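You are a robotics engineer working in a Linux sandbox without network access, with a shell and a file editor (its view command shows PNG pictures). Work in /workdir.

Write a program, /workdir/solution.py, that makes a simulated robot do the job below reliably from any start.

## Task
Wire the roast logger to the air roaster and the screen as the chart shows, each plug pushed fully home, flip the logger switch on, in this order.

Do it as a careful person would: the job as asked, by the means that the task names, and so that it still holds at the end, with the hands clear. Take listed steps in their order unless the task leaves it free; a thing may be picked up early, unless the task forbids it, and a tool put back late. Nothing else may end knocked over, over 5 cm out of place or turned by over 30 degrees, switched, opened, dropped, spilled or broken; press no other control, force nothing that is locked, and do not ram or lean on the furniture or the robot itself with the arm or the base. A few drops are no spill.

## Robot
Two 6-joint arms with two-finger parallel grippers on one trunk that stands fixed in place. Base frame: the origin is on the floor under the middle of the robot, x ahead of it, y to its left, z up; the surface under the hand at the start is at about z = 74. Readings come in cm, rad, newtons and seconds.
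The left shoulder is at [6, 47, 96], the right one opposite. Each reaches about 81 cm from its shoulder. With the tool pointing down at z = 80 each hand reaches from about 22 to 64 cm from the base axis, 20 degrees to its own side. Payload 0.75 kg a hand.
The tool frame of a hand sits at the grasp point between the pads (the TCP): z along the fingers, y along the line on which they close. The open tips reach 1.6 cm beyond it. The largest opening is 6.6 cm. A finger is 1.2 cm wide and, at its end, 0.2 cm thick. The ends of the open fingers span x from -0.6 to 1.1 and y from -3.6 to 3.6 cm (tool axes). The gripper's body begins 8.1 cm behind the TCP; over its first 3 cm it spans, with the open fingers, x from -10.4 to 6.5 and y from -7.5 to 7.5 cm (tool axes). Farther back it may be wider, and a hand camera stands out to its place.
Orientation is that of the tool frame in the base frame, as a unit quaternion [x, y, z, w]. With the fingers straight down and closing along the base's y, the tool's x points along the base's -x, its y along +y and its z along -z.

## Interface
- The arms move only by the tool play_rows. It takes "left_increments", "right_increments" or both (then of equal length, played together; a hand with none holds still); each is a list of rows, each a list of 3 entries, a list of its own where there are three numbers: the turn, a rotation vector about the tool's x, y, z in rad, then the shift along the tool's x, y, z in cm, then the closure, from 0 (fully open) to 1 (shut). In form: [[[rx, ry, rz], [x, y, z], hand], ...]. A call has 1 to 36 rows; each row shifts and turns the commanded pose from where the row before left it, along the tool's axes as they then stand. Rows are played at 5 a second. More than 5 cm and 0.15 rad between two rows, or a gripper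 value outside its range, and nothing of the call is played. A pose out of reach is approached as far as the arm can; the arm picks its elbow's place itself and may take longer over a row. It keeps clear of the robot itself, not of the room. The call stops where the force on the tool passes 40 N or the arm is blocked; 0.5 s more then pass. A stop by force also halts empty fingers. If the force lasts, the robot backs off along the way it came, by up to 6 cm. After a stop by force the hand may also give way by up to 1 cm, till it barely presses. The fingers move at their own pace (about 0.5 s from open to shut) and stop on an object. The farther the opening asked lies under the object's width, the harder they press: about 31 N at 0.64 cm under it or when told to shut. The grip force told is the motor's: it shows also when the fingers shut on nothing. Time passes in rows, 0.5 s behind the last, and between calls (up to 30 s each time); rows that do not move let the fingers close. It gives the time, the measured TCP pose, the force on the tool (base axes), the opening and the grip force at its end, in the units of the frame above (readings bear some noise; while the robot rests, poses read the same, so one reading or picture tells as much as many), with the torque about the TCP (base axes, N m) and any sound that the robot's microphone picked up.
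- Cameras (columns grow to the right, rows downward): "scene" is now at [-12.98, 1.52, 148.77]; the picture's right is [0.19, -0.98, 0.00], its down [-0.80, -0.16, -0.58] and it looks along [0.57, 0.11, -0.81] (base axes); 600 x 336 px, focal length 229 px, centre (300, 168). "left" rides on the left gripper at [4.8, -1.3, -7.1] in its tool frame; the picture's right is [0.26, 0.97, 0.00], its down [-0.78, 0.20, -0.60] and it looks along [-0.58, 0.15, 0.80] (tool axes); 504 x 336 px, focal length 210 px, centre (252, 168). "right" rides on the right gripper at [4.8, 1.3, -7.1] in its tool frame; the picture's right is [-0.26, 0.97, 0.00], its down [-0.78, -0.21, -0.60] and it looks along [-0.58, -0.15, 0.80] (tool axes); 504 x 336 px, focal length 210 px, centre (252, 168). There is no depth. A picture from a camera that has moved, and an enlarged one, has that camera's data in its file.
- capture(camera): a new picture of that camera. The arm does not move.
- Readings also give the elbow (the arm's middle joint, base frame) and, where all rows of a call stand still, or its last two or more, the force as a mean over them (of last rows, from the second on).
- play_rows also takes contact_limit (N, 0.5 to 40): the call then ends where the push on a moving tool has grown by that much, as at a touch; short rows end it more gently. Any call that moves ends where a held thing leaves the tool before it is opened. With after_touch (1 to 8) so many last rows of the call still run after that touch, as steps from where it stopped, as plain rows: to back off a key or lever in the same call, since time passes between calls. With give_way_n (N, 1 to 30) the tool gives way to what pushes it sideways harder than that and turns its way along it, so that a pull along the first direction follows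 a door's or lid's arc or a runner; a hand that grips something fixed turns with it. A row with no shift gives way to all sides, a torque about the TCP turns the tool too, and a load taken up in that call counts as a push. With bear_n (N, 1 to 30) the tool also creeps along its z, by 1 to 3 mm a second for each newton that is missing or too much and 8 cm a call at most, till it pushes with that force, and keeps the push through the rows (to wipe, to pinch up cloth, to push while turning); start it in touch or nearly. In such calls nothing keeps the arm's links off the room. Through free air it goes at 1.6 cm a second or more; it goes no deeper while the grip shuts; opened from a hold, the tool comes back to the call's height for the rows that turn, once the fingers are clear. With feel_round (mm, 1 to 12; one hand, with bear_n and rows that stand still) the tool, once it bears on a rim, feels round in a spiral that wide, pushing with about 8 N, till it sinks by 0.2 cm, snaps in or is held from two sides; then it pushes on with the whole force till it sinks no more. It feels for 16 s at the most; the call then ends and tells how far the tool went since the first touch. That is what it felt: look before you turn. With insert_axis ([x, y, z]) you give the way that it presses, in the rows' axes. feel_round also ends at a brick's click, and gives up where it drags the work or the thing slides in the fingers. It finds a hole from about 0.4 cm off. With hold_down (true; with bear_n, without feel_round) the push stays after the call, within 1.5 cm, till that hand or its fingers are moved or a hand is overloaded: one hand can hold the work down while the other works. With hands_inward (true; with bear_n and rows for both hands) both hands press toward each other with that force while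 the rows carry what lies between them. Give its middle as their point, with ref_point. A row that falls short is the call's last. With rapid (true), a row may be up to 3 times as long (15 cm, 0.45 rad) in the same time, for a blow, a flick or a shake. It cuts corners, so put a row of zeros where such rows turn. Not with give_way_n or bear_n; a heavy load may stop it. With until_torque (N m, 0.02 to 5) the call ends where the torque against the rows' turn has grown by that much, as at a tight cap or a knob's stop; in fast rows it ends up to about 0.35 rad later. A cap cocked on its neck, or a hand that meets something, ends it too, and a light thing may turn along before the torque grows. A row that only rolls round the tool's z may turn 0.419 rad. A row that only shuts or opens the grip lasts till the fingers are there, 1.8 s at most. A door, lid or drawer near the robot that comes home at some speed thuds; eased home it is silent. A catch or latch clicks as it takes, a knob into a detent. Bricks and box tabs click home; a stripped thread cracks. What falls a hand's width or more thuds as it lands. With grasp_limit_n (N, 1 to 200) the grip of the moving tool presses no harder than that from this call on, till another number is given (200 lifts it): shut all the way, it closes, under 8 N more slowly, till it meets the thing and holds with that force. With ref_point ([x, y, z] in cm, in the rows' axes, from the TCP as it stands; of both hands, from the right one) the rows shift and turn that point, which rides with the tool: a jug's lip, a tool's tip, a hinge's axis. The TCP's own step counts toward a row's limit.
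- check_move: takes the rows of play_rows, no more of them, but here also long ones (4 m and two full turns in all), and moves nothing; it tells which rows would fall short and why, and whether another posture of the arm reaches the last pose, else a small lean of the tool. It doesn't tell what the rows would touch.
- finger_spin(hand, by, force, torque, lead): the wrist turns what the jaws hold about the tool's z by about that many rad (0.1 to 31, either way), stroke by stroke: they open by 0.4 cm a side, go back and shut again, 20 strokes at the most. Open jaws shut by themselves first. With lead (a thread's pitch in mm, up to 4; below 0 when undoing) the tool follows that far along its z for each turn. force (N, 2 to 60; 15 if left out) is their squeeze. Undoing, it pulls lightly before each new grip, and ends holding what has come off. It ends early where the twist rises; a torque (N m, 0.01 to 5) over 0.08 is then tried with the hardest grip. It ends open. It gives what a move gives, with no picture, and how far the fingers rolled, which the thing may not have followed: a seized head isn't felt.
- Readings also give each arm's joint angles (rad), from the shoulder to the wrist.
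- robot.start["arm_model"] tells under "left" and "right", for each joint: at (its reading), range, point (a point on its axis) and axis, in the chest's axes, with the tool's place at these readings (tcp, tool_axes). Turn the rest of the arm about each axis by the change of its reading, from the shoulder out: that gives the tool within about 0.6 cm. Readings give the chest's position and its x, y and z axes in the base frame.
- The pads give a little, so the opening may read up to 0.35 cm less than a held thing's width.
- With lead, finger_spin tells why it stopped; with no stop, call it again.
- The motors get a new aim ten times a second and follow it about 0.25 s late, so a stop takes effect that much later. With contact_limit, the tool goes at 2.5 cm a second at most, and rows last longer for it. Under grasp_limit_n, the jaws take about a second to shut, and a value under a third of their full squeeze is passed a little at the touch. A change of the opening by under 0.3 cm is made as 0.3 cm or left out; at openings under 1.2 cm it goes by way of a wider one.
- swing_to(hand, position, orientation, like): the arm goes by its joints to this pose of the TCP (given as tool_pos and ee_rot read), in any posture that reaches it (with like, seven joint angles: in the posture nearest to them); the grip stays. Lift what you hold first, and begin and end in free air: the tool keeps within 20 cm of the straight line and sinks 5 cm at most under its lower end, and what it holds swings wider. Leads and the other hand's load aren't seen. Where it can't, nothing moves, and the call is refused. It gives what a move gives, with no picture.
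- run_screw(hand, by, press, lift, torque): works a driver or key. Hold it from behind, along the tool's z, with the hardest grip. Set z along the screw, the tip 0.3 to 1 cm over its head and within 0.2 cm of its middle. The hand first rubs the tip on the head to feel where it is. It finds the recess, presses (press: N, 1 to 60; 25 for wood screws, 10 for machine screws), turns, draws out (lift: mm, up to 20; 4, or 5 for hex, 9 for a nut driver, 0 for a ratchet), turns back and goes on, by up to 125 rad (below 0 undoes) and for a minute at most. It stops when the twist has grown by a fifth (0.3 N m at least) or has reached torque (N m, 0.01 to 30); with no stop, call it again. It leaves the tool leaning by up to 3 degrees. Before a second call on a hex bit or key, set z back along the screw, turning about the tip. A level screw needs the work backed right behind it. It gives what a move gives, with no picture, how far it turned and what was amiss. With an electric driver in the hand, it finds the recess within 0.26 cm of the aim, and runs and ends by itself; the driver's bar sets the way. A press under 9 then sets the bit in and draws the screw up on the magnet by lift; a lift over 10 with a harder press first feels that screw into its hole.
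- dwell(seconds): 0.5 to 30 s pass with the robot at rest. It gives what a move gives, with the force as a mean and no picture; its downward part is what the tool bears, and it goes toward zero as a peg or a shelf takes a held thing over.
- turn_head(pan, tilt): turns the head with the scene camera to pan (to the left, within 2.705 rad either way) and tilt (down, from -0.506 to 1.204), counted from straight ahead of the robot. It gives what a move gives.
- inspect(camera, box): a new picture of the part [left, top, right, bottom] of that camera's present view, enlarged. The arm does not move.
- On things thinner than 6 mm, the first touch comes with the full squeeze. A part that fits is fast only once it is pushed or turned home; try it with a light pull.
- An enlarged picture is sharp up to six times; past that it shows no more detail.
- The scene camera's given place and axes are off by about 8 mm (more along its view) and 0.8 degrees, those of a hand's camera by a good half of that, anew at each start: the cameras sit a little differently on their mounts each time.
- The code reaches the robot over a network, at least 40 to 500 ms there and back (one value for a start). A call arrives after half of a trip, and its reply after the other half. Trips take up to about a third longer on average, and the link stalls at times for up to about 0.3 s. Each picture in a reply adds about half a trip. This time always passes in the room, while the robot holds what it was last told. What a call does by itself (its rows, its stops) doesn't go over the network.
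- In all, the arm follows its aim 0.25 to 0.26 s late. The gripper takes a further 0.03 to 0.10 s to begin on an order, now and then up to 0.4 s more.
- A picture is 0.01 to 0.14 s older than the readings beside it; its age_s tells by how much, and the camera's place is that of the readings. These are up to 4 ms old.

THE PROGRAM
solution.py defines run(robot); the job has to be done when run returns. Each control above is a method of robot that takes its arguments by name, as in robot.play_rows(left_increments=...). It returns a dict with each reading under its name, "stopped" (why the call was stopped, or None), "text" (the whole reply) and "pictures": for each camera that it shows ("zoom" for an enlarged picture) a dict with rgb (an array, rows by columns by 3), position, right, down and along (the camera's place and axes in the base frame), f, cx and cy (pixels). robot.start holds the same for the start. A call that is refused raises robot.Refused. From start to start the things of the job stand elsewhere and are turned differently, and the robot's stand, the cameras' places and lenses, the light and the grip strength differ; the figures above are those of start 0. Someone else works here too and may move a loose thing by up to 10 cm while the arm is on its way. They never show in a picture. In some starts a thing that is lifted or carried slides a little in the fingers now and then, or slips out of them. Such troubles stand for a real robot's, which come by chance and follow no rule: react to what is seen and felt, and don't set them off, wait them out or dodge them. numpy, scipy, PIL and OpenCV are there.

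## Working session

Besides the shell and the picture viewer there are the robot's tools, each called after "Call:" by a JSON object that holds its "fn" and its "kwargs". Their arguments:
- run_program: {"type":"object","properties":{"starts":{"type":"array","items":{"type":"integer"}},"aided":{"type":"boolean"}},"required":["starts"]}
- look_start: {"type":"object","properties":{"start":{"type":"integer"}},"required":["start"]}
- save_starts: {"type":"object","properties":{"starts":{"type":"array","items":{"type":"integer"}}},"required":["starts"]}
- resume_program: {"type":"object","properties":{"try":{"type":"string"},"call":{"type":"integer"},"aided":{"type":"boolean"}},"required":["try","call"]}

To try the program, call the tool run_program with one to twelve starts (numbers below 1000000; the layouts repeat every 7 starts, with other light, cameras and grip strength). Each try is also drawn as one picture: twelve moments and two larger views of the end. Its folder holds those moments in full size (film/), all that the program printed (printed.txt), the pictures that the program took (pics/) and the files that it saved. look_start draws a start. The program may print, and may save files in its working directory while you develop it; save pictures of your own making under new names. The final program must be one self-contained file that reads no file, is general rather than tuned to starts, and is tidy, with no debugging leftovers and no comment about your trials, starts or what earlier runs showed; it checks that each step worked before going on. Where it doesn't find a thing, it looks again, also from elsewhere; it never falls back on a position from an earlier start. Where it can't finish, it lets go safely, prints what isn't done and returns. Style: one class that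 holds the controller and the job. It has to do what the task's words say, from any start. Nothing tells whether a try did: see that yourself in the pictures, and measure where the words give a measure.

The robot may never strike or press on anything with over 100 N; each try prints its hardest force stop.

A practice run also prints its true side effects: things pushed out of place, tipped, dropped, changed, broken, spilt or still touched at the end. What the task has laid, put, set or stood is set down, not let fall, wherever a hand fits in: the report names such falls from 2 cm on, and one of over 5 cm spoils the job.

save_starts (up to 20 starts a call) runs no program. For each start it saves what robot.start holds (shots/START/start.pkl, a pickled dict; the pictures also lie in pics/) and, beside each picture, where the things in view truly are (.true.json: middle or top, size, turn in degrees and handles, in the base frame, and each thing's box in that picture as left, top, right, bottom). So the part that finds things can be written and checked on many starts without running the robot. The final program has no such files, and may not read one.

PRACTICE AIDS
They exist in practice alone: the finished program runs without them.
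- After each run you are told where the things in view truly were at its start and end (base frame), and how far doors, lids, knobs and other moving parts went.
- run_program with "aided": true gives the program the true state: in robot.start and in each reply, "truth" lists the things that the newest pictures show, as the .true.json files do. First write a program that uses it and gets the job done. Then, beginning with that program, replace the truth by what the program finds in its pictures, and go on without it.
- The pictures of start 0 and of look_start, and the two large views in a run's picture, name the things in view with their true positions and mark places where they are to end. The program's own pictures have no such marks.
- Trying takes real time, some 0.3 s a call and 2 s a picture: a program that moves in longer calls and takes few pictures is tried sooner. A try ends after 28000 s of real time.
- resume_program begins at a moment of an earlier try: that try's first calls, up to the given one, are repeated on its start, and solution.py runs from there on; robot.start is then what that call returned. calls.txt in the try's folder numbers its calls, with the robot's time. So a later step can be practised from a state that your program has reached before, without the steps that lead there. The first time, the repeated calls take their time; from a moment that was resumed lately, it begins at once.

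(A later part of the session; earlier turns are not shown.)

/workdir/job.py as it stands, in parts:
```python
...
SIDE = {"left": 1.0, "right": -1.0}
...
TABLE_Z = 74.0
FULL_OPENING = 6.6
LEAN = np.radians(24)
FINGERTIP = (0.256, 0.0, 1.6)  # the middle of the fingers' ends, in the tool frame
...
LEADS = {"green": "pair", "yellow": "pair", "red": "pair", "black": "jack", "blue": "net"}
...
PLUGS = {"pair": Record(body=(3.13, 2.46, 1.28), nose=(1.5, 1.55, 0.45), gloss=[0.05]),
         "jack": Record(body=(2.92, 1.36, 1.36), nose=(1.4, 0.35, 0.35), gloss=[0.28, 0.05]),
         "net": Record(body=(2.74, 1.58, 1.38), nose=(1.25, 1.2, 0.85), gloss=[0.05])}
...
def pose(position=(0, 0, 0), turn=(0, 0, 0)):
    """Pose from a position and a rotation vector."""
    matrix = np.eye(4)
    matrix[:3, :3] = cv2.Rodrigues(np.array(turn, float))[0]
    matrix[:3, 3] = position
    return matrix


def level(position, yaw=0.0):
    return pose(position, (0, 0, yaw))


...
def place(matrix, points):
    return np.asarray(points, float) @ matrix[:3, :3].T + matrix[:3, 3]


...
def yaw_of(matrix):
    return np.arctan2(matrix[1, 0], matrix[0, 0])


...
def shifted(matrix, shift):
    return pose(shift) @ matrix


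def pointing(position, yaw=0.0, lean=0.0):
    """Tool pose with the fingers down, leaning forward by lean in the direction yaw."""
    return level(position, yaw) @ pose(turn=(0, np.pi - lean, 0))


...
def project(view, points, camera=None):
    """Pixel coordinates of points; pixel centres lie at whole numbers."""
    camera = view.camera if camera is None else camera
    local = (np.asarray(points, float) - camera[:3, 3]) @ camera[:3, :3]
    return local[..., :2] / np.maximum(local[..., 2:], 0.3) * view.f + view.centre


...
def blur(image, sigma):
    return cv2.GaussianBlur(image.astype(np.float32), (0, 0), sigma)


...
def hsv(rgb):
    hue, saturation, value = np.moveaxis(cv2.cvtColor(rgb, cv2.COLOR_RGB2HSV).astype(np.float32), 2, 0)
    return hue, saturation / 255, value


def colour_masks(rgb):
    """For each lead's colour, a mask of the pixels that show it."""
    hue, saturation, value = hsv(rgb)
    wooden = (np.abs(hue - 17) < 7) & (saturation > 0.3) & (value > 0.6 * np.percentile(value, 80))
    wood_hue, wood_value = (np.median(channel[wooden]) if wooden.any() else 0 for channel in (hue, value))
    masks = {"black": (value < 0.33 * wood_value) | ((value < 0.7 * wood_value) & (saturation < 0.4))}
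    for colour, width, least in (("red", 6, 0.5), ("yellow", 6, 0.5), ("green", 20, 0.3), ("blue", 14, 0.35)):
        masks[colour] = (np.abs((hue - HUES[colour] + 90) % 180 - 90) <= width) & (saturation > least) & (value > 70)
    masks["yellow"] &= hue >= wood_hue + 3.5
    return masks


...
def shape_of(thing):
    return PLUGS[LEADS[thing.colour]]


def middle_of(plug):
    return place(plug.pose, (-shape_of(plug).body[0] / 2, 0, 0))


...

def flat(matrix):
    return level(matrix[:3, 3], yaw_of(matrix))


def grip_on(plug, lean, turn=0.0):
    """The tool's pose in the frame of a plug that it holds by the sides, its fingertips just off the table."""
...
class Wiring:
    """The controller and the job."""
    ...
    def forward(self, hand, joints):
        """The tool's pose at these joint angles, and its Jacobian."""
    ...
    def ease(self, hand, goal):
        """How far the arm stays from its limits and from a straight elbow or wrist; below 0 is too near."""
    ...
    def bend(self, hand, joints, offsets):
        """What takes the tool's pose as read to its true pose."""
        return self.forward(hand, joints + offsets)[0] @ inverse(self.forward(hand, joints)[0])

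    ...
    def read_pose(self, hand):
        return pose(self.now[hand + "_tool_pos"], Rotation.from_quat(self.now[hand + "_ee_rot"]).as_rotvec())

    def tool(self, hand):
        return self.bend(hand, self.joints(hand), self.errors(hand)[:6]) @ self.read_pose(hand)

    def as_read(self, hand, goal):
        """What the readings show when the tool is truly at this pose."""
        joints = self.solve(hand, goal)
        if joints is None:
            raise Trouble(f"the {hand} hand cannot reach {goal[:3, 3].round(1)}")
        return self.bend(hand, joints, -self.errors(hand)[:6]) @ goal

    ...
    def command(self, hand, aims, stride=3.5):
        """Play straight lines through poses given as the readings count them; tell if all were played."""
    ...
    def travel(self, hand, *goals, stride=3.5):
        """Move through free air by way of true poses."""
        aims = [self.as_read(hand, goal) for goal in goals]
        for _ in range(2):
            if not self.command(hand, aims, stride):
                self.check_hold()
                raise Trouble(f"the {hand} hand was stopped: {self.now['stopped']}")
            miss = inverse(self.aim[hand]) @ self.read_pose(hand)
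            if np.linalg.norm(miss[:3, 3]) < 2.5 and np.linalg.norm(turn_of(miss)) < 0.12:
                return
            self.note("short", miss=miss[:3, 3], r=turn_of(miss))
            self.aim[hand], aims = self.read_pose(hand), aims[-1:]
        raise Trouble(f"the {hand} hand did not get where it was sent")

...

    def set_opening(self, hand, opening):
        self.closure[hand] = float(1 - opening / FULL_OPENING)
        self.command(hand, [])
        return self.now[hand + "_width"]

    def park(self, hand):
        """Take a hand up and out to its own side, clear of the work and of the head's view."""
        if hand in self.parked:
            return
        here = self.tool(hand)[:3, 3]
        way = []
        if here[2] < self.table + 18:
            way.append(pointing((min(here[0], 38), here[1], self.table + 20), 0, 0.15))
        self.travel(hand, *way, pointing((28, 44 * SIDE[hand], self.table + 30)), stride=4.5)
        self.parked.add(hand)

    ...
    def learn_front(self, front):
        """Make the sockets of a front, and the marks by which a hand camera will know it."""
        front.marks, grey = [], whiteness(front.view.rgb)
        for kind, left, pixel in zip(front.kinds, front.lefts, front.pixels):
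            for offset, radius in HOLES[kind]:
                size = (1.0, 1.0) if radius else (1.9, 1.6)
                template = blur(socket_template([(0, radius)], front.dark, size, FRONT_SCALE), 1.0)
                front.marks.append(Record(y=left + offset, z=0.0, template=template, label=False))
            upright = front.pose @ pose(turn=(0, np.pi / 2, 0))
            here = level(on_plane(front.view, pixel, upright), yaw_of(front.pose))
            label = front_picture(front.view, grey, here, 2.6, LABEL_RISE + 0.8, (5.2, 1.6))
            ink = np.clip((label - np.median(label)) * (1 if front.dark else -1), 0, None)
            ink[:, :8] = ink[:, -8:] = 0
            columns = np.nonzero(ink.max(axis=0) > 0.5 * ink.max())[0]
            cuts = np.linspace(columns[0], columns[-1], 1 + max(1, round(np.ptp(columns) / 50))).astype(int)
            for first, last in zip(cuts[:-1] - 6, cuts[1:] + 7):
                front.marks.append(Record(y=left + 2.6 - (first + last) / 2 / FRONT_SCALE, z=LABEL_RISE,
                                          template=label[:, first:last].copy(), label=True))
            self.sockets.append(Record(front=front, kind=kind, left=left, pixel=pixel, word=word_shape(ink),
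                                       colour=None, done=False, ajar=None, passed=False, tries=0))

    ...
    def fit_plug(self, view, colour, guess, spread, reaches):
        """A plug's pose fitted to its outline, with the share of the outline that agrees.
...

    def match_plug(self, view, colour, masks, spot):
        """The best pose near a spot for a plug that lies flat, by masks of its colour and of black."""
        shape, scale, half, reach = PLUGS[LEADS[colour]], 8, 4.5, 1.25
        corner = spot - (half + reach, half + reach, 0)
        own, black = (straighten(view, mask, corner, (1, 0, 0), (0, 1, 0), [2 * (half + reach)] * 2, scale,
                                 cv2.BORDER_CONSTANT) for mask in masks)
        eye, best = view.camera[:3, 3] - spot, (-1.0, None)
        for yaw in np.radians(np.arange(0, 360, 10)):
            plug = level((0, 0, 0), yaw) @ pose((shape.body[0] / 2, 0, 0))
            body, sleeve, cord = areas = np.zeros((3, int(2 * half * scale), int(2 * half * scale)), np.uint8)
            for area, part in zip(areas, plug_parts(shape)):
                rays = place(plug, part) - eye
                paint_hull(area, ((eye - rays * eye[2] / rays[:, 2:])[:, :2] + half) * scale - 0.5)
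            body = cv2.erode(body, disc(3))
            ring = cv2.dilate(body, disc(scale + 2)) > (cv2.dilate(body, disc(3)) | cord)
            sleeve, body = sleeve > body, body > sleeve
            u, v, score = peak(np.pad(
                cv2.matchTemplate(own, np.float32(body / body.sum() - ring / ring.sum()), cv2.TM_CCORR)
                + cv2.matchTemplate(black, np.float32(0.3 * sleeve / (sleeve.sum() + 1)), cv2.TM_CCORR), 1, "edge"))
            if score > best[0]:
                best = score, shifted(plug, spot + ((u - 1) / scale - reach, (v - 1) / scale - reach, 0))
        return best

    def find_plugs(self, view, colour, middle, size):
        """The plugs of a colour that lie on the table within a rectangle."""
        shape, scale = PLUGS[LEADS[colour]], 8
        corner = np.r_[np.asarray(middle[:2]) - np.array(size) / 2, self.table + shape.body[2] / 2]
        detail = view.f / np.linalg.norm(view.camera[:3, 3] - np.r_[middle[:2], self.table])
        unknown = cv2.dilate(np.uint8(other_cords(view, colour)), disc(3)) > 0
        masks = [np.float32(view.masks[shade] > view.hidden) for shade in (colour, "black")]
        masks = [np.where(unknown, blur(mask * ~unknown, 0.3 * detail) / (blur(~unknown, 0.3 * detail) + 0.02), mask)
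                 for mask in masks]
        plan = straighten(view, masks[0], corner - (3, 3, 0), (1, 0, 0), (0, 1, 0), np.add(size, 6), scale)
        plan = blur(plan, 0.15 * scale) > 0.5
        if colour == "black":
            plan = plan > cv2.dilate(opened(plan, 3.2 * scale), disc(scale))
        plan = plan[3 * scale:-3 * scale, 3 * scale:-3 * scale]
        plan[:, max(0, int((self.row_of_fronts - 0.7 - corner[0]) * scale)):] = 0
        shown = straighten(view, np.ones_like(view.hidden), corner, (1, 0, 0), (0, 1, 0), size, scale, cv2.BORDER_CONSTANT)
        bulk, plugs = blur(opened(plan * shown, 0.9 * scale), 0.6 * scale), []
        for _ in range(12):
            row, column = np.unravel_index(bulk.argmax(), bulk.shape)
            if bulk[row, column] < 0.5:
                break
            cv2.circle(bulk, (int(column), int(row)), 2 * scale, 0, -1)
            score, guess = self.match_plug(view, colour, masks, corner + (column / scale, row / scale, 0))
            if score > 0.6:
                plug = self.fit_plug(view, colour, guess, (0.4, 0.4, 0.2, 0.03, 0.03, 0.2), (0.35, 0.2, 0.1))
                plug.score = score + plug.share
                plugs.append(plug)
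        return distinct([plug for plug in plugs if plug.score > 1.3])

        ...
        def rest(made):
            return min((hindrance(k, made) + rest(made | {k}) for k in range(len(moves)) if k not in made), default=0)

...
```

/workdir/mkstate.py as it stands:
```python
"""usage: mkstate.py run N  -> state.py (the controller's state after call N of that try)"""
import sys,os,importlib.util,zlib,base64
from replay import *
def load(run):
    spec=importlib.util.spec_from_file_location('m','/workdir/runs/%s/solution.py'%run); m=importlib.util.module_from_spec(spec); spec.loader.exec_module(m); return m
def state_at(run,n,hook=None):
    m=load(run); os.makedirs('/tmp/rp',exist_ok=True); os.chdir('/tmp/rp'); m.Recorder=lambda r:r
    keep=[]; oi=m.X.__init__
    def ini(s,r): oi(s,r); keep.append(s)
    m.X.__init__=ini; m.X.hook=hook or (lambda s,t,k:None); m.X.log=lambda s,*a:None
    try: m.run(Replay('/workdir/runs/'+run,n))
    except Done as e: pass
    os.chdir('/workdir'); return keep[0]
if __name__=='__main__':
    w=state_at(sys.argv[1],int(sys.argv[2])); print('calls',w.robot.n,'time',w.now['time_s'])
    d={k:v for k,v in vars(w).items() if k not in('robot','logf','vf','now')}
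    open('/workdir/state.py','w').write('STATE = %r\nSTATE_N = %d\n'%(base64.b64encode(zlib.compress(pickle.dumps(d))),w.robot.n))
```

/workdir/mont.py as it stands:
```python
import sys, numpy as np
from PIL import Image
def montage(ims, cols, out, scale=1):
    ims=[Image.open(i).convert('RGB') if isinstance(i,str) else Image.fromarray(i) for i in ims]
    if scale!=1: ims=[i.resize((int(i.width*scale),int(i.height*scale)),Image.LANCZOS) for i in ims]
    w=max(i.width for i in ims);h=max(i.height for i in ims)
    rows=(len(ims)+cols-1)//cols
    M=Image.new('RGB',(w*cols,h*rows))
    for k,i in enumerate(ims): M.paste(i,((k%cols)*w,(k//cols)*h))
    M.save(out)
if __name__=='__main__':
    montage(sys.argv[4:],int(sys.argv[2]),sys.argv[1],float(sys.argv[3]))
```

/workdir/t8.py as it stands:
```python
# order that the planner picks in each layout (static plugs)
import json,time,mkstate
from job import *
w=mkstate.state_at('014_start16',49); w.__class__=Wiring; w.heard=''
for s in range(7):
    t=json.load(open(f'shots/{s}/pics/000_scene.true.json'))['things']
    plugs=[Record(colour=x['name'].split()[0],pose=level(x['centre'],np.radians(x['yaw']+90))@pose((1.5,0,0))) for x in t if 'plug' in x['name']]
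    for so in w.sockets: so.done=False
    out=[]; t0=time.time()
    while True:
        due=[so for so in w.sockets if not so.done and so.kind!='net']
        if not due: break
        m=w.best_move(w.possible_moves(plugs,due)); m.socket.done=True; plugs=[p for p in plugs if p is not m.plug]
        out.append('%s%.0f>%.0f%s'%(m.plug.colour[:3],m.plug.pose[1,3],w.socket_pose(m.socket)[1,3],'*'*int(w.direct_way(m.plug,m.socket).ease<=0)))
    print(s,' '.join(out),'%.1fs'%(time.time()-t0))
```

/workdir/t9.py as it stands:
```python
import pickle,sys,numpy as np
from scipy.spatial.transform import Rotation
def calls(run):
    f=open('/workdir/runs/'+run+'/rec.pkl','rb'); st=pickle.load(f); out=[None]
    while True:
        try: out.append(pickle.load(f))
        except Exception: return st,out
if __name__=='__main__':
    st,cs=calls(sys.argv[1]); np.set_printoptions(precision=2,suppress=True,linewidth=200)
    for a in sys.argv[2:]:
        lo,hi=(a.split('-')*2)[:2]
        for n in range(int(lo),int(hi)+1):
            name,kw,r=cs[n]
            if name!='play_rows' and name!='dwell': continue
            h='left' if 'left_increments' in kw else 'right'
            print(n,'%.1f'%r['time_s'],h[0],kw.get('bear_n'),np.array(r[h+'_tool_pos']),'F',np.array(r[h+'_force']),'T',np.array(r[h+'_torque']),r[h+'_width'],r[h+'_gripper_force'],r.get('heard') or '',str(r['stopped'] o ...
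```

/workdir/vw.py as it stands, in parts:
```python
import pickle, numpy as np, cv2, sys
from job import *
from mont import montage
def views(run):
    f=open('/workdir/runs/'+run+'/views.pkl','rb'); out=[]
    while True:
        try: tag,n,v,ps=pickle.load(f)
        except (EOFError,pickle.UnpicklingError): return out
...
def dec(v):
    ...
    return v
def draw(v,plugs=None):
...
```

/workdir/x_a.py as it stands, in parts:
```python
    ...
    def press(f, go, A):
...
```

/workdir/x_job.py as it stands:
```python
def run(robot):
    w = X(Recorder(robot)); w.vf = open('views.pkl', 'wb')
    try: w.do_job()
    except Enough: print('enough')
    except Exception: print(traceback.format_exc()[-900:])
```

View /workdir/v/a.png

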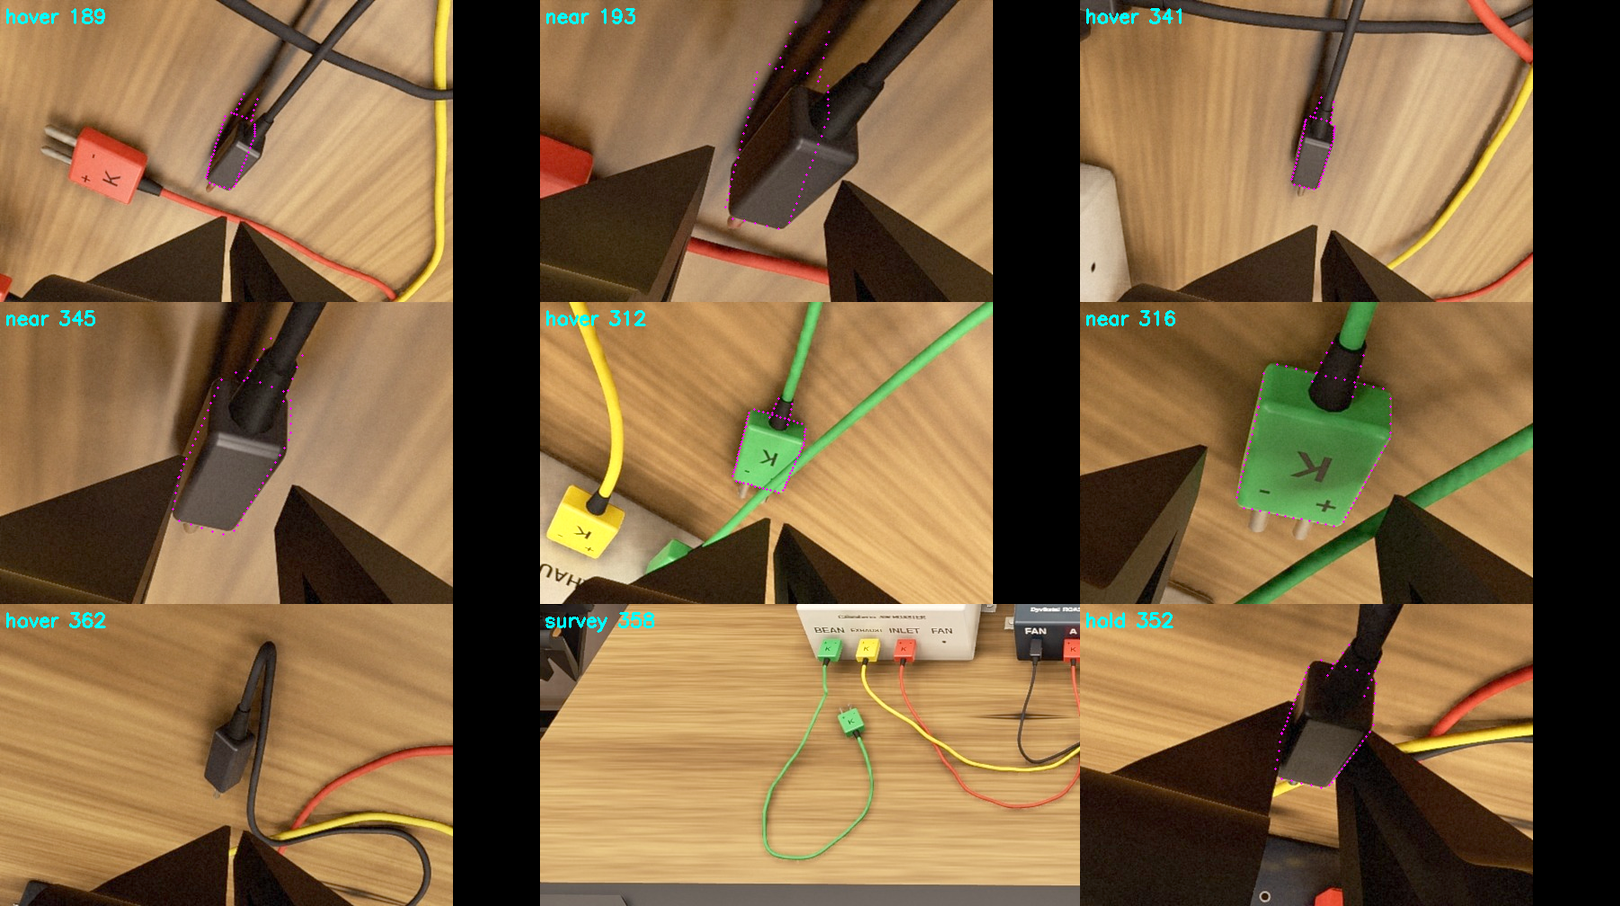

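```bash
cd /workdir; python3 t9.py 017_start16 314-326 | cut -c1-170; ls runs/017_start16/film | head -20; ls runs/017_start16/pics | sed -n '150,175p' | tr '\n' ' '
```

```text
314 719.4 l None [45.18 33.99 77.79] F [-4.6  1.5  4.1] T [ 0.05  0.06 -0.01] 0.4 0.0  
315 721.6 l None [45.19 33.99 77.79] F [ 0.1  0.7 -1.1] T [0.03 0.03 0.  ] 3.49 0.0  
317 724.7 l None [45.65 34.43 76.78] F [-4.6  2.   4.5] T [ 0.12  0.07 -0.02] 3.49 0.0  
318 726.5 l None [46.05 34.38 76.01] F [-4.8  1.4  4.8] T [0.11 0.04 0.01] 3.49 0.1  
319 730.0 l None [46.17 34.44 76.02] F [-3.   0.9  5. ] T [ 0.1  -0.09  0.06] 2.45 33.1  
320 732.4 l None [44.56 33.83 81.93] F [ 21.8  -6.2 -16.7] T [-0.15 -0.07 -0.23] 2.56 33.2  
322 735.8 l None [45.55 30.47 81.59] F [ 7.1 -1.5 -5.9] T [ 0.   -0.02  0.06] 2.52 33.3  stopped in row 6 (left hand): the arm was blocked (hand on something outside); th
324 740.3 l None [41.93 30.31 79.34] F [-2.3  2.8  4.3] T [-0.03  0.17 -0.02] 2.38 32.3  
326 744.1 l None [41.82 30.27 77.02] F [-1.1  3.3  4.7] T [ 0.    0.13 -0.12] 2.38 32.9  
00_0s.png
01_22s.png
02_62s.png
03_93s.png
04_147s.png
05_184s.png
06_268s.png
07_333s.png
08_466s.png
09_579s.png
10_762s.png
11_823s.png
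200_zoom.png 205_zoom.json 205_zoom.png 208_zoom.json 208_zoom.png 210_zoom.json 210_zoom.png 212_zoom.json 212_zoom.png 216_zoom.json 216_zoom.png 220_zoom.json 220_zoom.png 221_zoom.json 221_zoom.png 222_zoom.json 222_zoom.png 223_zoom.json 223_zoom.png 226_zoom.json 226_zoom.png 230_zoom.json 230_zoom.png 234_zoom.json 234_zoom.png 235_zoom.json 
```

```bash
cd /workdir; python3 vw.py 3 1.0 017_start16:321,323,325
```

```text
(no output)
```

View /workdir/v/a.png

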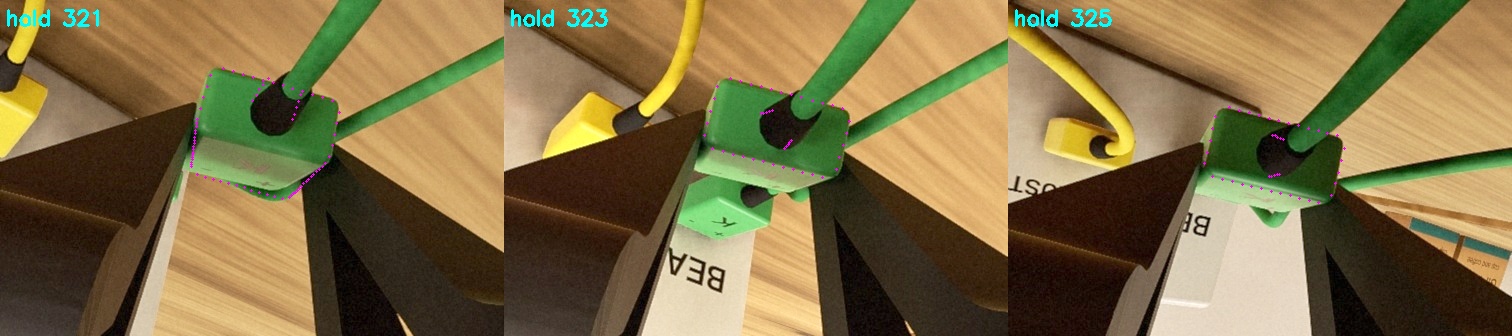

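```bash
cd /workdir; python3 - <<'E'
import json
for s in range(7):
    t=json.load(open(f'shots/{s}/pics/000_scene.true.json'))['things']
    print(s,' | '.join('%s %.0f,%.0f y%d'%(x['name'][:3],x['centre'][0],x['centre'][1],(x['yaw']+270)%360-180) for x in sorted((x for x in t if 'plug' in x['name']),key=lambda x:-x['centre'][1])))
E
python3 t8.py 2>&1 | tail -7
```

```text
0 gre 44,38 y-34 | gre 38,30 y-34 | red 49,28 y-15 | red 46,18 y-15 | yel 48,8 y5 | yel 49,-2 y5 | bla 38,-5 y26 | bla 42,-14 y26 | blu 47,-30 y-18 | blu 44,-40 y-18
1 gre 45,29 y-3 | red 44,24 y3 | gre 45,19 y-3 | red 45,14 y3 | yel 44,9 y-6 | yel 44,-1 y-6 | bla 44,-8 y4 | blu 39,-13 y-14 | bla 45,-18 y4 | blu 36,-22 y-14
2 gre 42,44 y20 | gre 46,34 y20 | red 48,26 y4 | red 49,16 y4 | yel 47,9 y12 | yel 49,-1 y12 | bla 46,-5 y-1 | bla 46,-15 y-1 | blu 46,-23 y-5 | blu 45,-33 y-5
3 gre 44,39 y0 | gre 44,29 y0 | red 49,23 y3 | red 48,13 y-1 | yel 46,7 y-11 | yel 43,-2 y-17 | bla 46,-9 y-24 | bla 42,-18 y-24 | blu 48,-29 y-34 | blu 42,-37 y-34
4 gre 49,43 y-8 | gre 47,33 y-8 | red 48,26 y-4 | red 47,16 y-4 | yel 44,8 y19 | yel 47,-2 y19 | bla 47,-7 y-1 | blu 47,-14 y-7 | bla 47,-17 y-3 | blu 46,-24 y-6
5 gre 47,45 y-16 | gre 44,36 y-16 | red 43,24 y13 | red 44,14 y3 | yel 46,8 y-19 | yel 42,-2 y-21 | bla 40,-11 y33 | bla 45,-20 y33 | blu 50,-31 y-2 | blu 49,-41 y-2
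6 gre 46,41 y-14 | gre 43,31 y-14 | red 47,22 y-23 | red 43,13 y-23 | yel 44,7 y-5 | yel 43,-3 y-5 | bla 46,-9 y11 | blu 36,-13 y15 | bla 48,-18 y11 | blu 39,-23 y15
0 yel-2>-9 red28>24 red18>1 gre37>34 yel8>29 bla-13>6* bla-4>19* gre29>-4* 0.6s
1 gre29>34 yel-1>-9 red24>24 gre19>-4* red14>1 yel9>29 bla-17>6* bla-7>19* 0.6s
2 red26>24 gre44>34 yel9>29 bla-15>6* bla-5>19* yel-1>-9 red16>1 gre35>-4* 0.5s
3 gre39>34* red23>24 bla-9>19* yel-3>-9 gre29>-4* yel7>29 bla-18>6* red13>1 0.6s
4 red26>24 gre43>34* yel8>29 red16>1 bla-17>6* bla-7>19* yel-1>-9 gre33>-4* 0.6s
5 yel-2>-9 red25>24 gre45>34 red14>1 yel7>29 bla-19>6* bla-11>19* gre35>-4* 0.6s
6 red22>24 gre40>34* yel7>29 red13>1 bla-18>6* bla-8>19* yel-3>-9 gre31>-4* 0.6s
```

View /workdir/runs/017_start16/film.png

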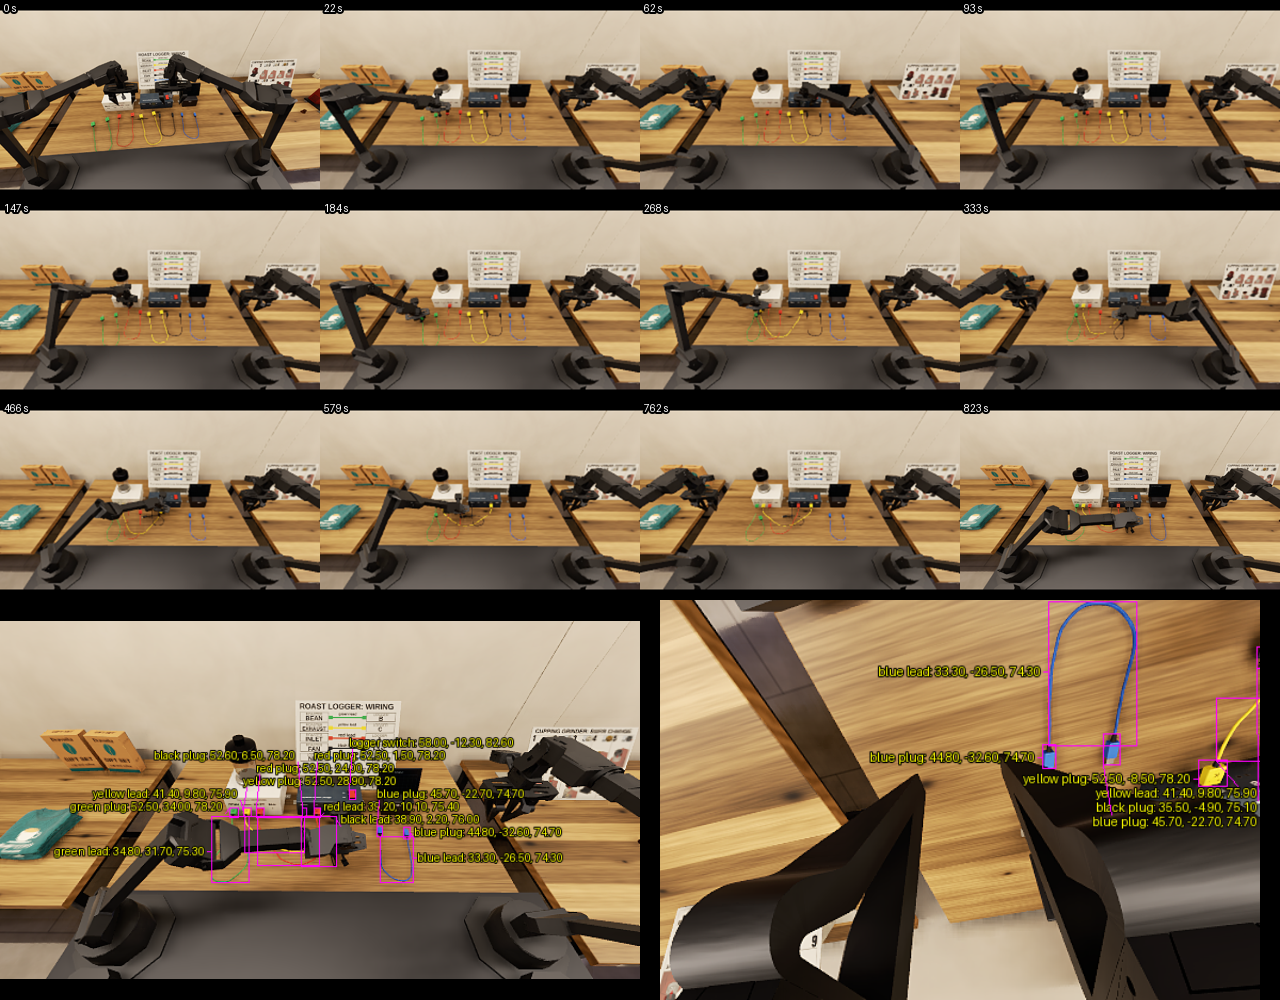

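```bash
cd /workdir; cat t7.py; cat > t11.py <<'E'
import sys,time,mkstate,pickle
from job import *
import vw
from mont import montage
w=mkstate.state_at('017_start16',49); w.__class__=Wiring
pickle.dump({k:v for k,v in vars(w).items() if k not in('robot','logf','vf')},open('/workdir/w16.pkl','wb'))
vs={v.n:v for v in vw.views('017_start16')}
ims=[]
for n,mid in ((189,(44.0,11.6)),(341,(44.2,11.7)),(362,(35.5,-4.9))):
    v=vw.dec(vs[n]); v.masks=colour_masks(v.rgb)
    om=w.match_plug
    def mp(*a):
        r=om(*a); print(n,'match',round(r[0],2),r[1][:3,3],yaw_of(r[1])); return r
    w.match_plug=mp
    ps=w.find_plugs(v,'black',np.array(mid),(9,9)); del w.match_plug
    print([(p.score,p.share) for p in ps])
    ims+=[vw.draw(v,ps),np.dstack([v.masks['black']*255]*3).astype(np.uint8)]
montage(ims,2,'/workdir/v/a.png',1.0)
E
python3 t11.py 2>&1 | tail -20
```

```text
# offline check of find_plugs on the saved survey views
import sys,time,pickle,os
from vw import *
import mkstate
def belief(run):
    f='/workdir/v/%s.bel'%run
    if not os.path.exists(f):
        w=mkstate.state_at(run,49); pickle.dump((w.belief,[fr.first for fr in w.fronts]),open(f,'wb'))
    w=Wiring.__new__(Wiring); w.belief,firsts=pickle.load(open(f,'rb')); w.fronts=[Record(first=i) for i in firsts]; return w
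if __name__=='__main__':
  for a in sys.argv[1:]:
    run,ns=a.split(':'); w=belief(run); vs=views(run)
    for n in ns.split(','):
        k=min(range(len(vs)),key=lambda i:abs(vs[i].n-int(n))); t=time.time(); plugs=[]
        if vs[k].tag=='survey':
            while k and vs[k-1].tag=='survey' and vs[k-1].n==vs[k].n-1: k-=1
            for v,y in zip(vs[k:k+3],(34,0,-34)):
                dec(v); v.masks=colour_masks(v.rgb)
                for c in LEADS: plugs+=w.find_plugs(v,c,(w.row_of_fronts-17,y),(34,44))
        else:
            v=dec(vs[k]); v.masks=colour_masks(v.rgb); m=on_plane(v,np.array([252,168]),level((0,0,74.7)))
            for c in LEADS: plugs+=w.find_plugs(v,c,m,(9,9))
        print(run,vs[k].tag,vs[k].n,'%.1fs'%(time.time()-t),' | '.join('%s %.1f,%.1f y%d s%.2f/%.2f'%(p.colour[:3],*middle_of(p)[:2],np.degrees(yaw_of(p.pose)),p.score,p.share) for p in distinct(plugs)))
189 match 1.05 [44.237 12.702 74.749] 1.7453292519943295
189 match 0.69 [44.578  6.233 74.749] -1.5707963267948968
[(np.float64(1.4901545312669542), np.float64(0.4444444444444444))]
341 match 1.19 [44.579 12.836 74.749] 1.5707963267948966
341 match 1.09 [44.68   5.879 74.749] -1.5707963267948968
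[(np.float64(1.8958570185829613), np.float64(0.7058823529411765)), (np.float64(1.4812569708194374), np.float64(0.39622641509433965))]
362 match 0.99 [37.273 -5.121 74.749] 0.0
362 match 0.97 [36.903 -5.336 74.749] -0.17453292519943298
362 match 0.92 [32.375 -4.7   74.749] 2.9670597283903604
[(np.float64(1.3367232925751629), np.float64(0.4117647058823529))]
```

View /workdir/v/a.png

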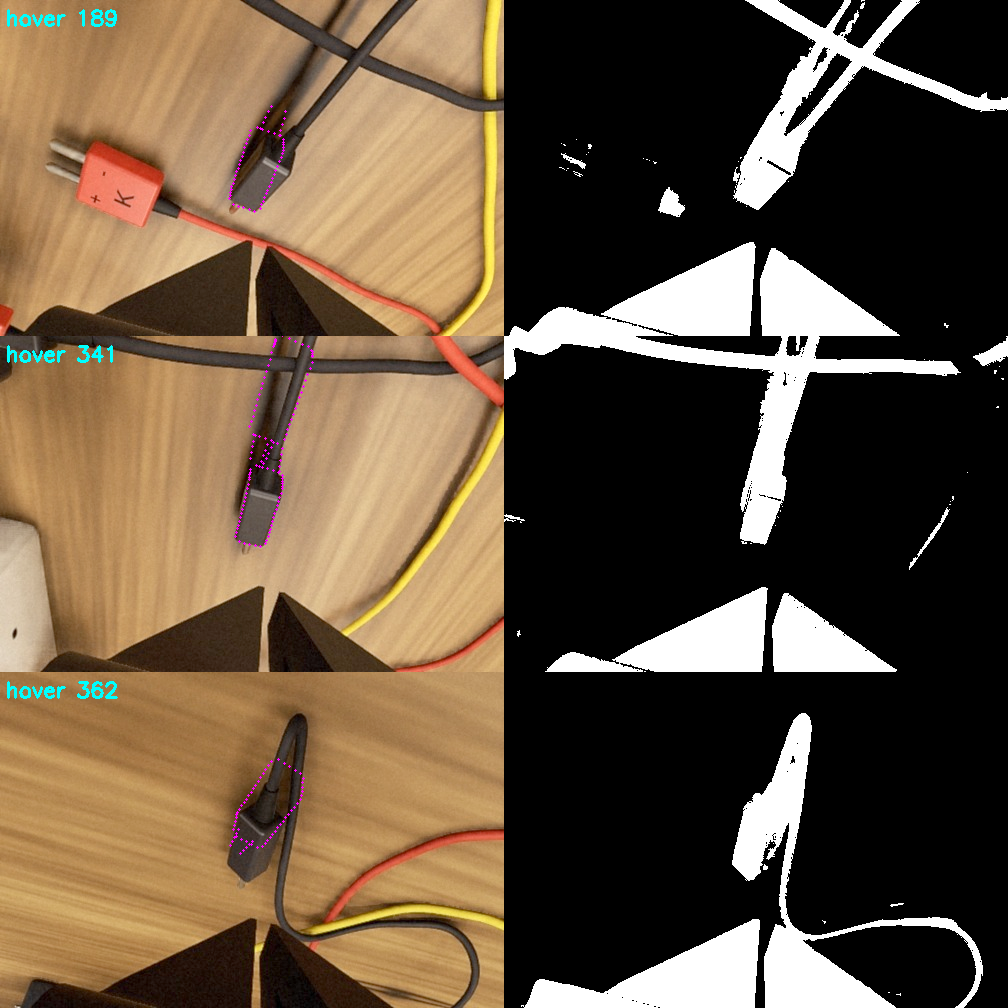

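```bash
cd /workdir; cat > t12.py <<'E'
from job import *
import vw
from mont import montage
ims=[]
def panel(v,mid,r):
    vw.dec(v); u,w_=project(v,np.array(mid)).astype(int); 
    crop=cv2.resize(np.pad(v.rgb,((r,r),(r,r),(0,0)))[w_:w_+2*r,u:u+2*r],(260,260),interpolation=cv2.INTER_CUBIC)
    h,s,val=hsv(v.rgb); wooden=(np.abs(h-17)<7)&(s>0.3)&(val>0.6*np.percentile(val,80)); wv=np.median(val[wooden]); ws=np.median(s[wooden])
    f=blur(crop,1.0); wood=np.median(v.rgb[wooden],axis=0)
    neutral=(f[...,2]-f[...,0]*wood[2]/wood[0])/wood[0]
    g=lambda a:np.dstack([np.clip(a*255,0,255)]*3).astype(np.uint8)
    print(v.tag,v.n,wood,ws)
    return [crop,g(f.max(2)/wv*2),g(neutral*5+0.3)]
vs={v.n:v for v in vw.views('017_start16')}
ims+=panel(vs[189],(44,11.6,75),70)+panel(vs[362],(35.5,-4.9,75),70)
sv=[v for v in vs.values() if v.tag=='survey']
def near(n,k): 
    i=min(range(len(sv)),key=lambda i:abs(sv[i].n-n)); i-=i%3; return sv[i+k]
ims+=panel(near(184,1),(44,11.6,75),45)+panel(near(358,1),(35.5,-4.9,75),45)
vs=vw.views('017_start14'); sv=[v for v in vs if v.tag=='survey']
ims+=panel(sv[1],(40,-9,75),60)
vs=vw.views('014_start14'); hv=[v for v in vs if v.tag=='hover']
ims+=panel(hv[0],middle_of(hv[0].plugs[0]),120)
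montage(ims,6,'/workdir/v/a.png',1.0)
E
python3 t12.py
```

```text
hover 189 [169. 125.  79.] 0.5372549
hover 362 [152. 105.  54.] 0.6431373
survey 185 [185. 137.  75.] 0.5921569
survey 359 [185. 137.  76.] 0.5921569
survey 49 [198. 152.  81.] 0.5921569
hover 52 [163. 111.  52.] 0.6784314
```

View /workdir/v/a.png

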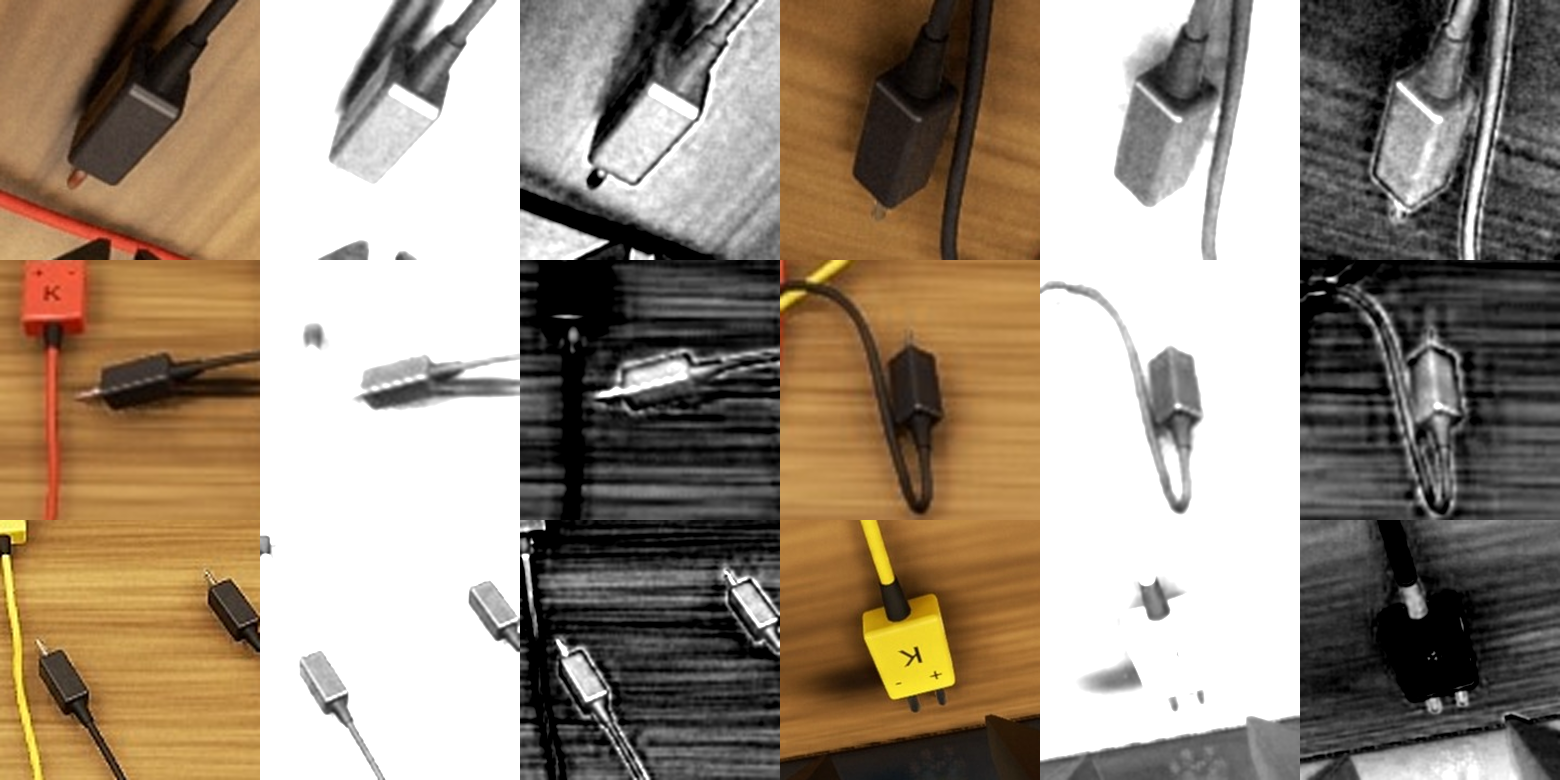

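```bash
cd /workdir; cp -r src src_017; python3 - <<'E'
import re
def sub(f,a,b,n=1):
    p='/workdir/src/'+f; s=open(p).read(); assert s.count(a)>=1,(f,a); open(p,'w').write(s.replace(a,b) if n==0 else s.replace(a,b,n))
sub('a_head.py','''FULL_OPENING = 6.6
''','''STIFFNESS = np.array([7800, 21000, 24000, 4300, 8000, 3000])  # of the joints, in N cm per rad
FULL_OPENING = 6.6
''')
sub('a_head.py','''    """For each lead's colour, a mask of the pixels that show it."""''','''    """For each lead's colour, a mask of the pixels that show it; what may be a shadow counts as half black."""''')
sub('a_head.py','''    masks = {"black": (value < 0.33 * wood_value) | ((value < 0.7 * wood_value) & (saturation < 0.4))}''',
'''    masks = {"black": np.maximum(0.6 * (value < 0.33 * wood_value), (value < 0.7 * wood_value) & (saturation < 0.4))}''')
sub('a_head.py','''def flat(matrix):
    return level(matrix[:3, 3], yaw_of(matrix))


''','')
sub('b_arm.py','''        """Move through free air by way of true poses."""
        aims = [self.as_read(hand, goal) for goal in goals]
''','''        """Move through free air to a true pose, by way of those before it that are within reach."""
        way = [goal for goal in goals[:-1] if self.ease(hand, goal) > -0.15]
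        aims = [self.as_read(hand, goal) for goal in way + [goals[-1]]]
''')
sub('b_arm.py','''    def set_opening(''','''    def press(self, hand, point, forces, lag, stride):
        """Push with one force after another, all acting at a point.

        The soft joints give way unevenly, so a straight push needs an aim that lies beyond the tool by
        as much as the force bends each joint, and by the lag that friction and weight cause."""
        joints, start = self.joints(hand), self.read_pose(hand)
        jacobian, lever = self.forward(hand, joints)[1], point - self.tool(hand)[:3, 3]
        bends = [lag + jacobian.T @ np.r_[force, np.cross(lever, force)] / STIFFNESS for force in forces]
        self.command(hand, [self.bend(hand, joints, bend) @ start for bend in bends], stride)

    def set_opening(''')
sub('b_arm.py','''        here = self.tool(hand)[:3, 3]
        way = []
        if here[2] < self.table + 18:
            way.append(pointing((min(here[0], 38), here[1], self.table + 20), 0, 0.15))
        self.travel(hand, *way, pointing((28, 44 * SIDE[hand], self.table + 30)), stride=4.5)
''','''        here, rest = self.tool(hand), pointing((28, 44 * SIDE[hand], self.table + 30))
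        x, y, z = here[:3, 3]
        clear = shifted(here, (min(0.0, 40 - x), 0.15 * (rest[1, 3] - y), self.table + 16 - z))
        self.travel(hand, *[clear] * bool(z < self.table + 14), rest, stride=4.5)
''')
sub('c_survey.py','''colour=None, done=False, ajar=None, passed=False, tries=0))''','''colour=None, way=None, done=False, ajar=None, passed=False, tries=0))''')
sub('d_plugs.py','''    def match_plug(''','''    def fit_loose_plug(self, view, colour, guess, reaches):
        """The pose of a plug on the table; its stiff cord may hold it tilted or on an edge."""
        length, width, height = PLUGS[LEADS[colour]].body
        plug = self.fit_plug(view, colour, guess, (0.4, 0.4, 0.2, 0.03, 0.03, 0.2), reaches)
        middle = place(guess, (-length / 2, 0, 0))
        ray = view.camera[:3, 3] - middle
        for roll, pitch in ((0, 0.3), (0.5, 0), (-0.5, 0), (0, -0.2), (0.5, 0.25), (-0.5, 0.25)):
            if plug.share > 0.75:
                break
            rise = (length * np.sin(abs(pitch)) + width * np.sin(abs(roll)) + height * np.cos(roll)) / 2 - 0.1
            tilted = (level(middle + ray * (self.table + rise - middle[2]) / ray[2], yaw_of(guess))
                      @ pose(turn=(0, pitch, 0)) @ pose((length / 2, 0, 0), (roll, 0, 0)))
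            other = self.fit_plug(view, colour, tilted, (0.4, 0.4, 0.2, 0.3, 0.15, 0.2), reaches)
            plug = other if other.share > plug.share + 0.1 else plug
        return plug

    def laid_flat(self, plug):
        """The pose that a loose plug would have if it lay flat."""
        length, _, height = shape_of(plug).body
        x, y, z = middle_of(plug)
        return level((x, y, min(z, self.table + height / 2 + 0.15)), yaw_of(plug.pose)) @ pose((length / 2, 0, 0))

    def match_plug(''')
sub('d_plugs.py','''np.float32(view.masks[shade] > view.hidden)''','''np.float32(view.masks[shade] * (view.hidden == 0))''')
sub('d_plugs.py','''        plan = blur(plan, 0.15 * scale) > 0.5
''','''        plan = blur(plan, 0.15 * scale) > 0.45
''')
sub('d_plugs.py','''self.fit_plug(view, colour, guess, (0.4, 0.4, 0.2, 0.03, 0.03, 0.2), (0.35, 0.2, 0.1))''','''self.fit_loose_plug(view, colour, guess, (0.35, 0.2, 0.1))''')
E
./build.sh x_cls.py x_job.py; cat > t11.py <<'E'
import sys,time,pickle
from job import *
import vw
from mont import montage
np.set_printoptions(precision=2,suppress=True,linewidth=200)
w=Wiring.__new__(Wiring); vars(w).update(pickle.load(open('/workdir/w16.pkl','rb')))
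vs={v.n:v for v in vw.views('017_start16')}
ims=[]
for n,mid in ((189,(44.0,11.6)),(341,(44.2,11.7)),(362,(35.5,-4.9))):
    v=vw.dec(vs[n]); v.masks=colour_masks(v.rgb); t=time.time()
    ps=w.find_plugs(v,'black',np.array(mid),(9,9))
    print(n,'%.1fs'%(time.time()-t),[(round(p.score,2),round(p.share,2),middle_of(p),Rotation.from_matrix(p.pose[:3,:3]).as_euler('ZYX',degrees=True)) for p in ps])
    ims+=[vw.draw(v,ps)]
    if n+4 in vs:
        v=vw.dec(vs[n+4]); v.masks=colour_masks(v.rgb); p=w.fit_loose_plug(v,'black',w.laid_flat(ps[0]),(0.3,0.15,0.08)); ims+=[vw.draw(v,[p])]
        print('  near',p.share,middle_of(p),Rotation.from_matrix(p.pose[:3,:3]).as_euler('ZYX',degrees=True))
montage(ims,3,'/workdir/v/a.png',1.0)
E
python3 t11.py; python3 t7.py 017_start16:49,136,184,200,336,358 017_start14:49 2>&1 | grep start | cut -c1-420
```

```text
189 0.2s [(np.float64(1.78), np.float64(0.94), array([44.35, 11.26, 75.37]), array([91.68, 19.63,  1.73]))]
  near 0.84 [44.28 11.13 75.25] [91.5  15.2  -7.98]
341 0.7s [(np.float64(1.74), np.float64(0.69), array([44.43, 11.43, 74.85]), array([89.15,  0.21,  0.01])), (np.float64(1.37), np.float64(0.52), array([44.55,  7.14, 74.68]), array([-94.38,   2.28, -17.22]))]
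  near 0.9565217391304348 [44.62 11.16 75.35] [87.01 17.51 -2.6 ]
362 0.7s [(np.float64(1.84), np.float64(0.98), array([35.4 , -5.12, 75.34]), array([ 3.69,  2.52, 40.17]))]
017_start16 survey 48 2.0s red 48.1,25.1 y3 s1.99/0.95 | gre 46.3,33.9 y21 s1.99/0.91 | yel 48.9,-1.1 y11 s1.99/0.96 | gre 42.6,43.0 y19 s1.98/0.91 | blu 44.8,-32.8 y-6 s1.97/0.96 | red 49.2,15.4 y5 s1.97/0.93 | yel 47.0,8.7 y11 s1.91/0.88 | bla 46.3,-15.6 y0 s1.82/0.98 | blu 45.8,-22.9 y-8 s1.81/0.81 | bla 46.5,-5.6 y-1 s1.74/0.92
017_start16 survey 136 2.1s yel 49.0,-1.0 y-19 s1.99/0.94 | blu 44.8,-32.8 y-7 s1.99/0.98 | red 49.1,15.4 y6 s1.96/0.93 | bla 46.3,-15.5 y-1 s1.82/1.00 | blu 45.8,-22.9 y-8 s1.80/0.79 | gre 46.3,33.8 y24 s1.73/0.78 | bla 45.6,-5.5 y177 s1.46/0.62
017_start16 survey 184 2.0s yel 49.0,-1.0 y-22 s1.98/0.94 | blu 44.8,-32.8 y-6 s1.96/0.96 | red 49.2,15.4 y5 s1.96/0.93 | blu 45.8,-22.9 y-8 s1.82/0.81 | gre 46.3,33.8 y25 s1.72/0.77 | bla 44.3,11.3 y94 s1.60/0.77
017_start16 survey 200 2.0s yel 49.0,-1.0 y-22 s1.97/0.93 | red 49.2,15.4 y5 s1.96/0.93 | blu 44.8,-32.8 y-6 s1.96/0.96 | blu 45.8,-22.9 y-8 s1.85/0.83 | gre 46.3,33.8 y24 s1.74/0.79 | bla 44.2,11.3 y92 s1.70/0.83
017_start16 survey 336 1.0s gre 43.5,29.6 y31 s2.06/0.98 | blu 44.8,-32.8 y-7 s1.99/0.98 | blu 45.8,-22.9 y-8 s1.78/0.77 | bla 44.4,11.4 y89 s1.60/0.77
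017_start16 survey 358 0.8s gre 43.5,29.6 y31 s2.05/0.95 | blu 44.8,-32.8 y-6 s1.95/0.96 | blu 45.8,-22.9 y-8 s1.82/0.81 | bla 35.7,-5.0 y4 s1.64/0.88
017_start14 survey 48 1.8s blu 47.4,-30.6 y-19 s2.01/0.98 | red 46.8,17.7 y-14 s1.97/0.91 | red 49.5,27.3 y-15 s1.93/0.85 | gre 44.5,37.0 y-35 s1.92/0.86 | yel 48.9,-2.6 y4 s1.92/0.99 | gre 38.9,28.8 y-34 s1.89/0.81 | bla 38.1,-5.4 y25 s1.86/0.98 | bla 42.4,-14.4 y25 s1.86/0.98 | blu 43.9,-39.9 y-23 s1.83/0.88 | yel 48.2,7.4 y4 s1.77/0.86
```

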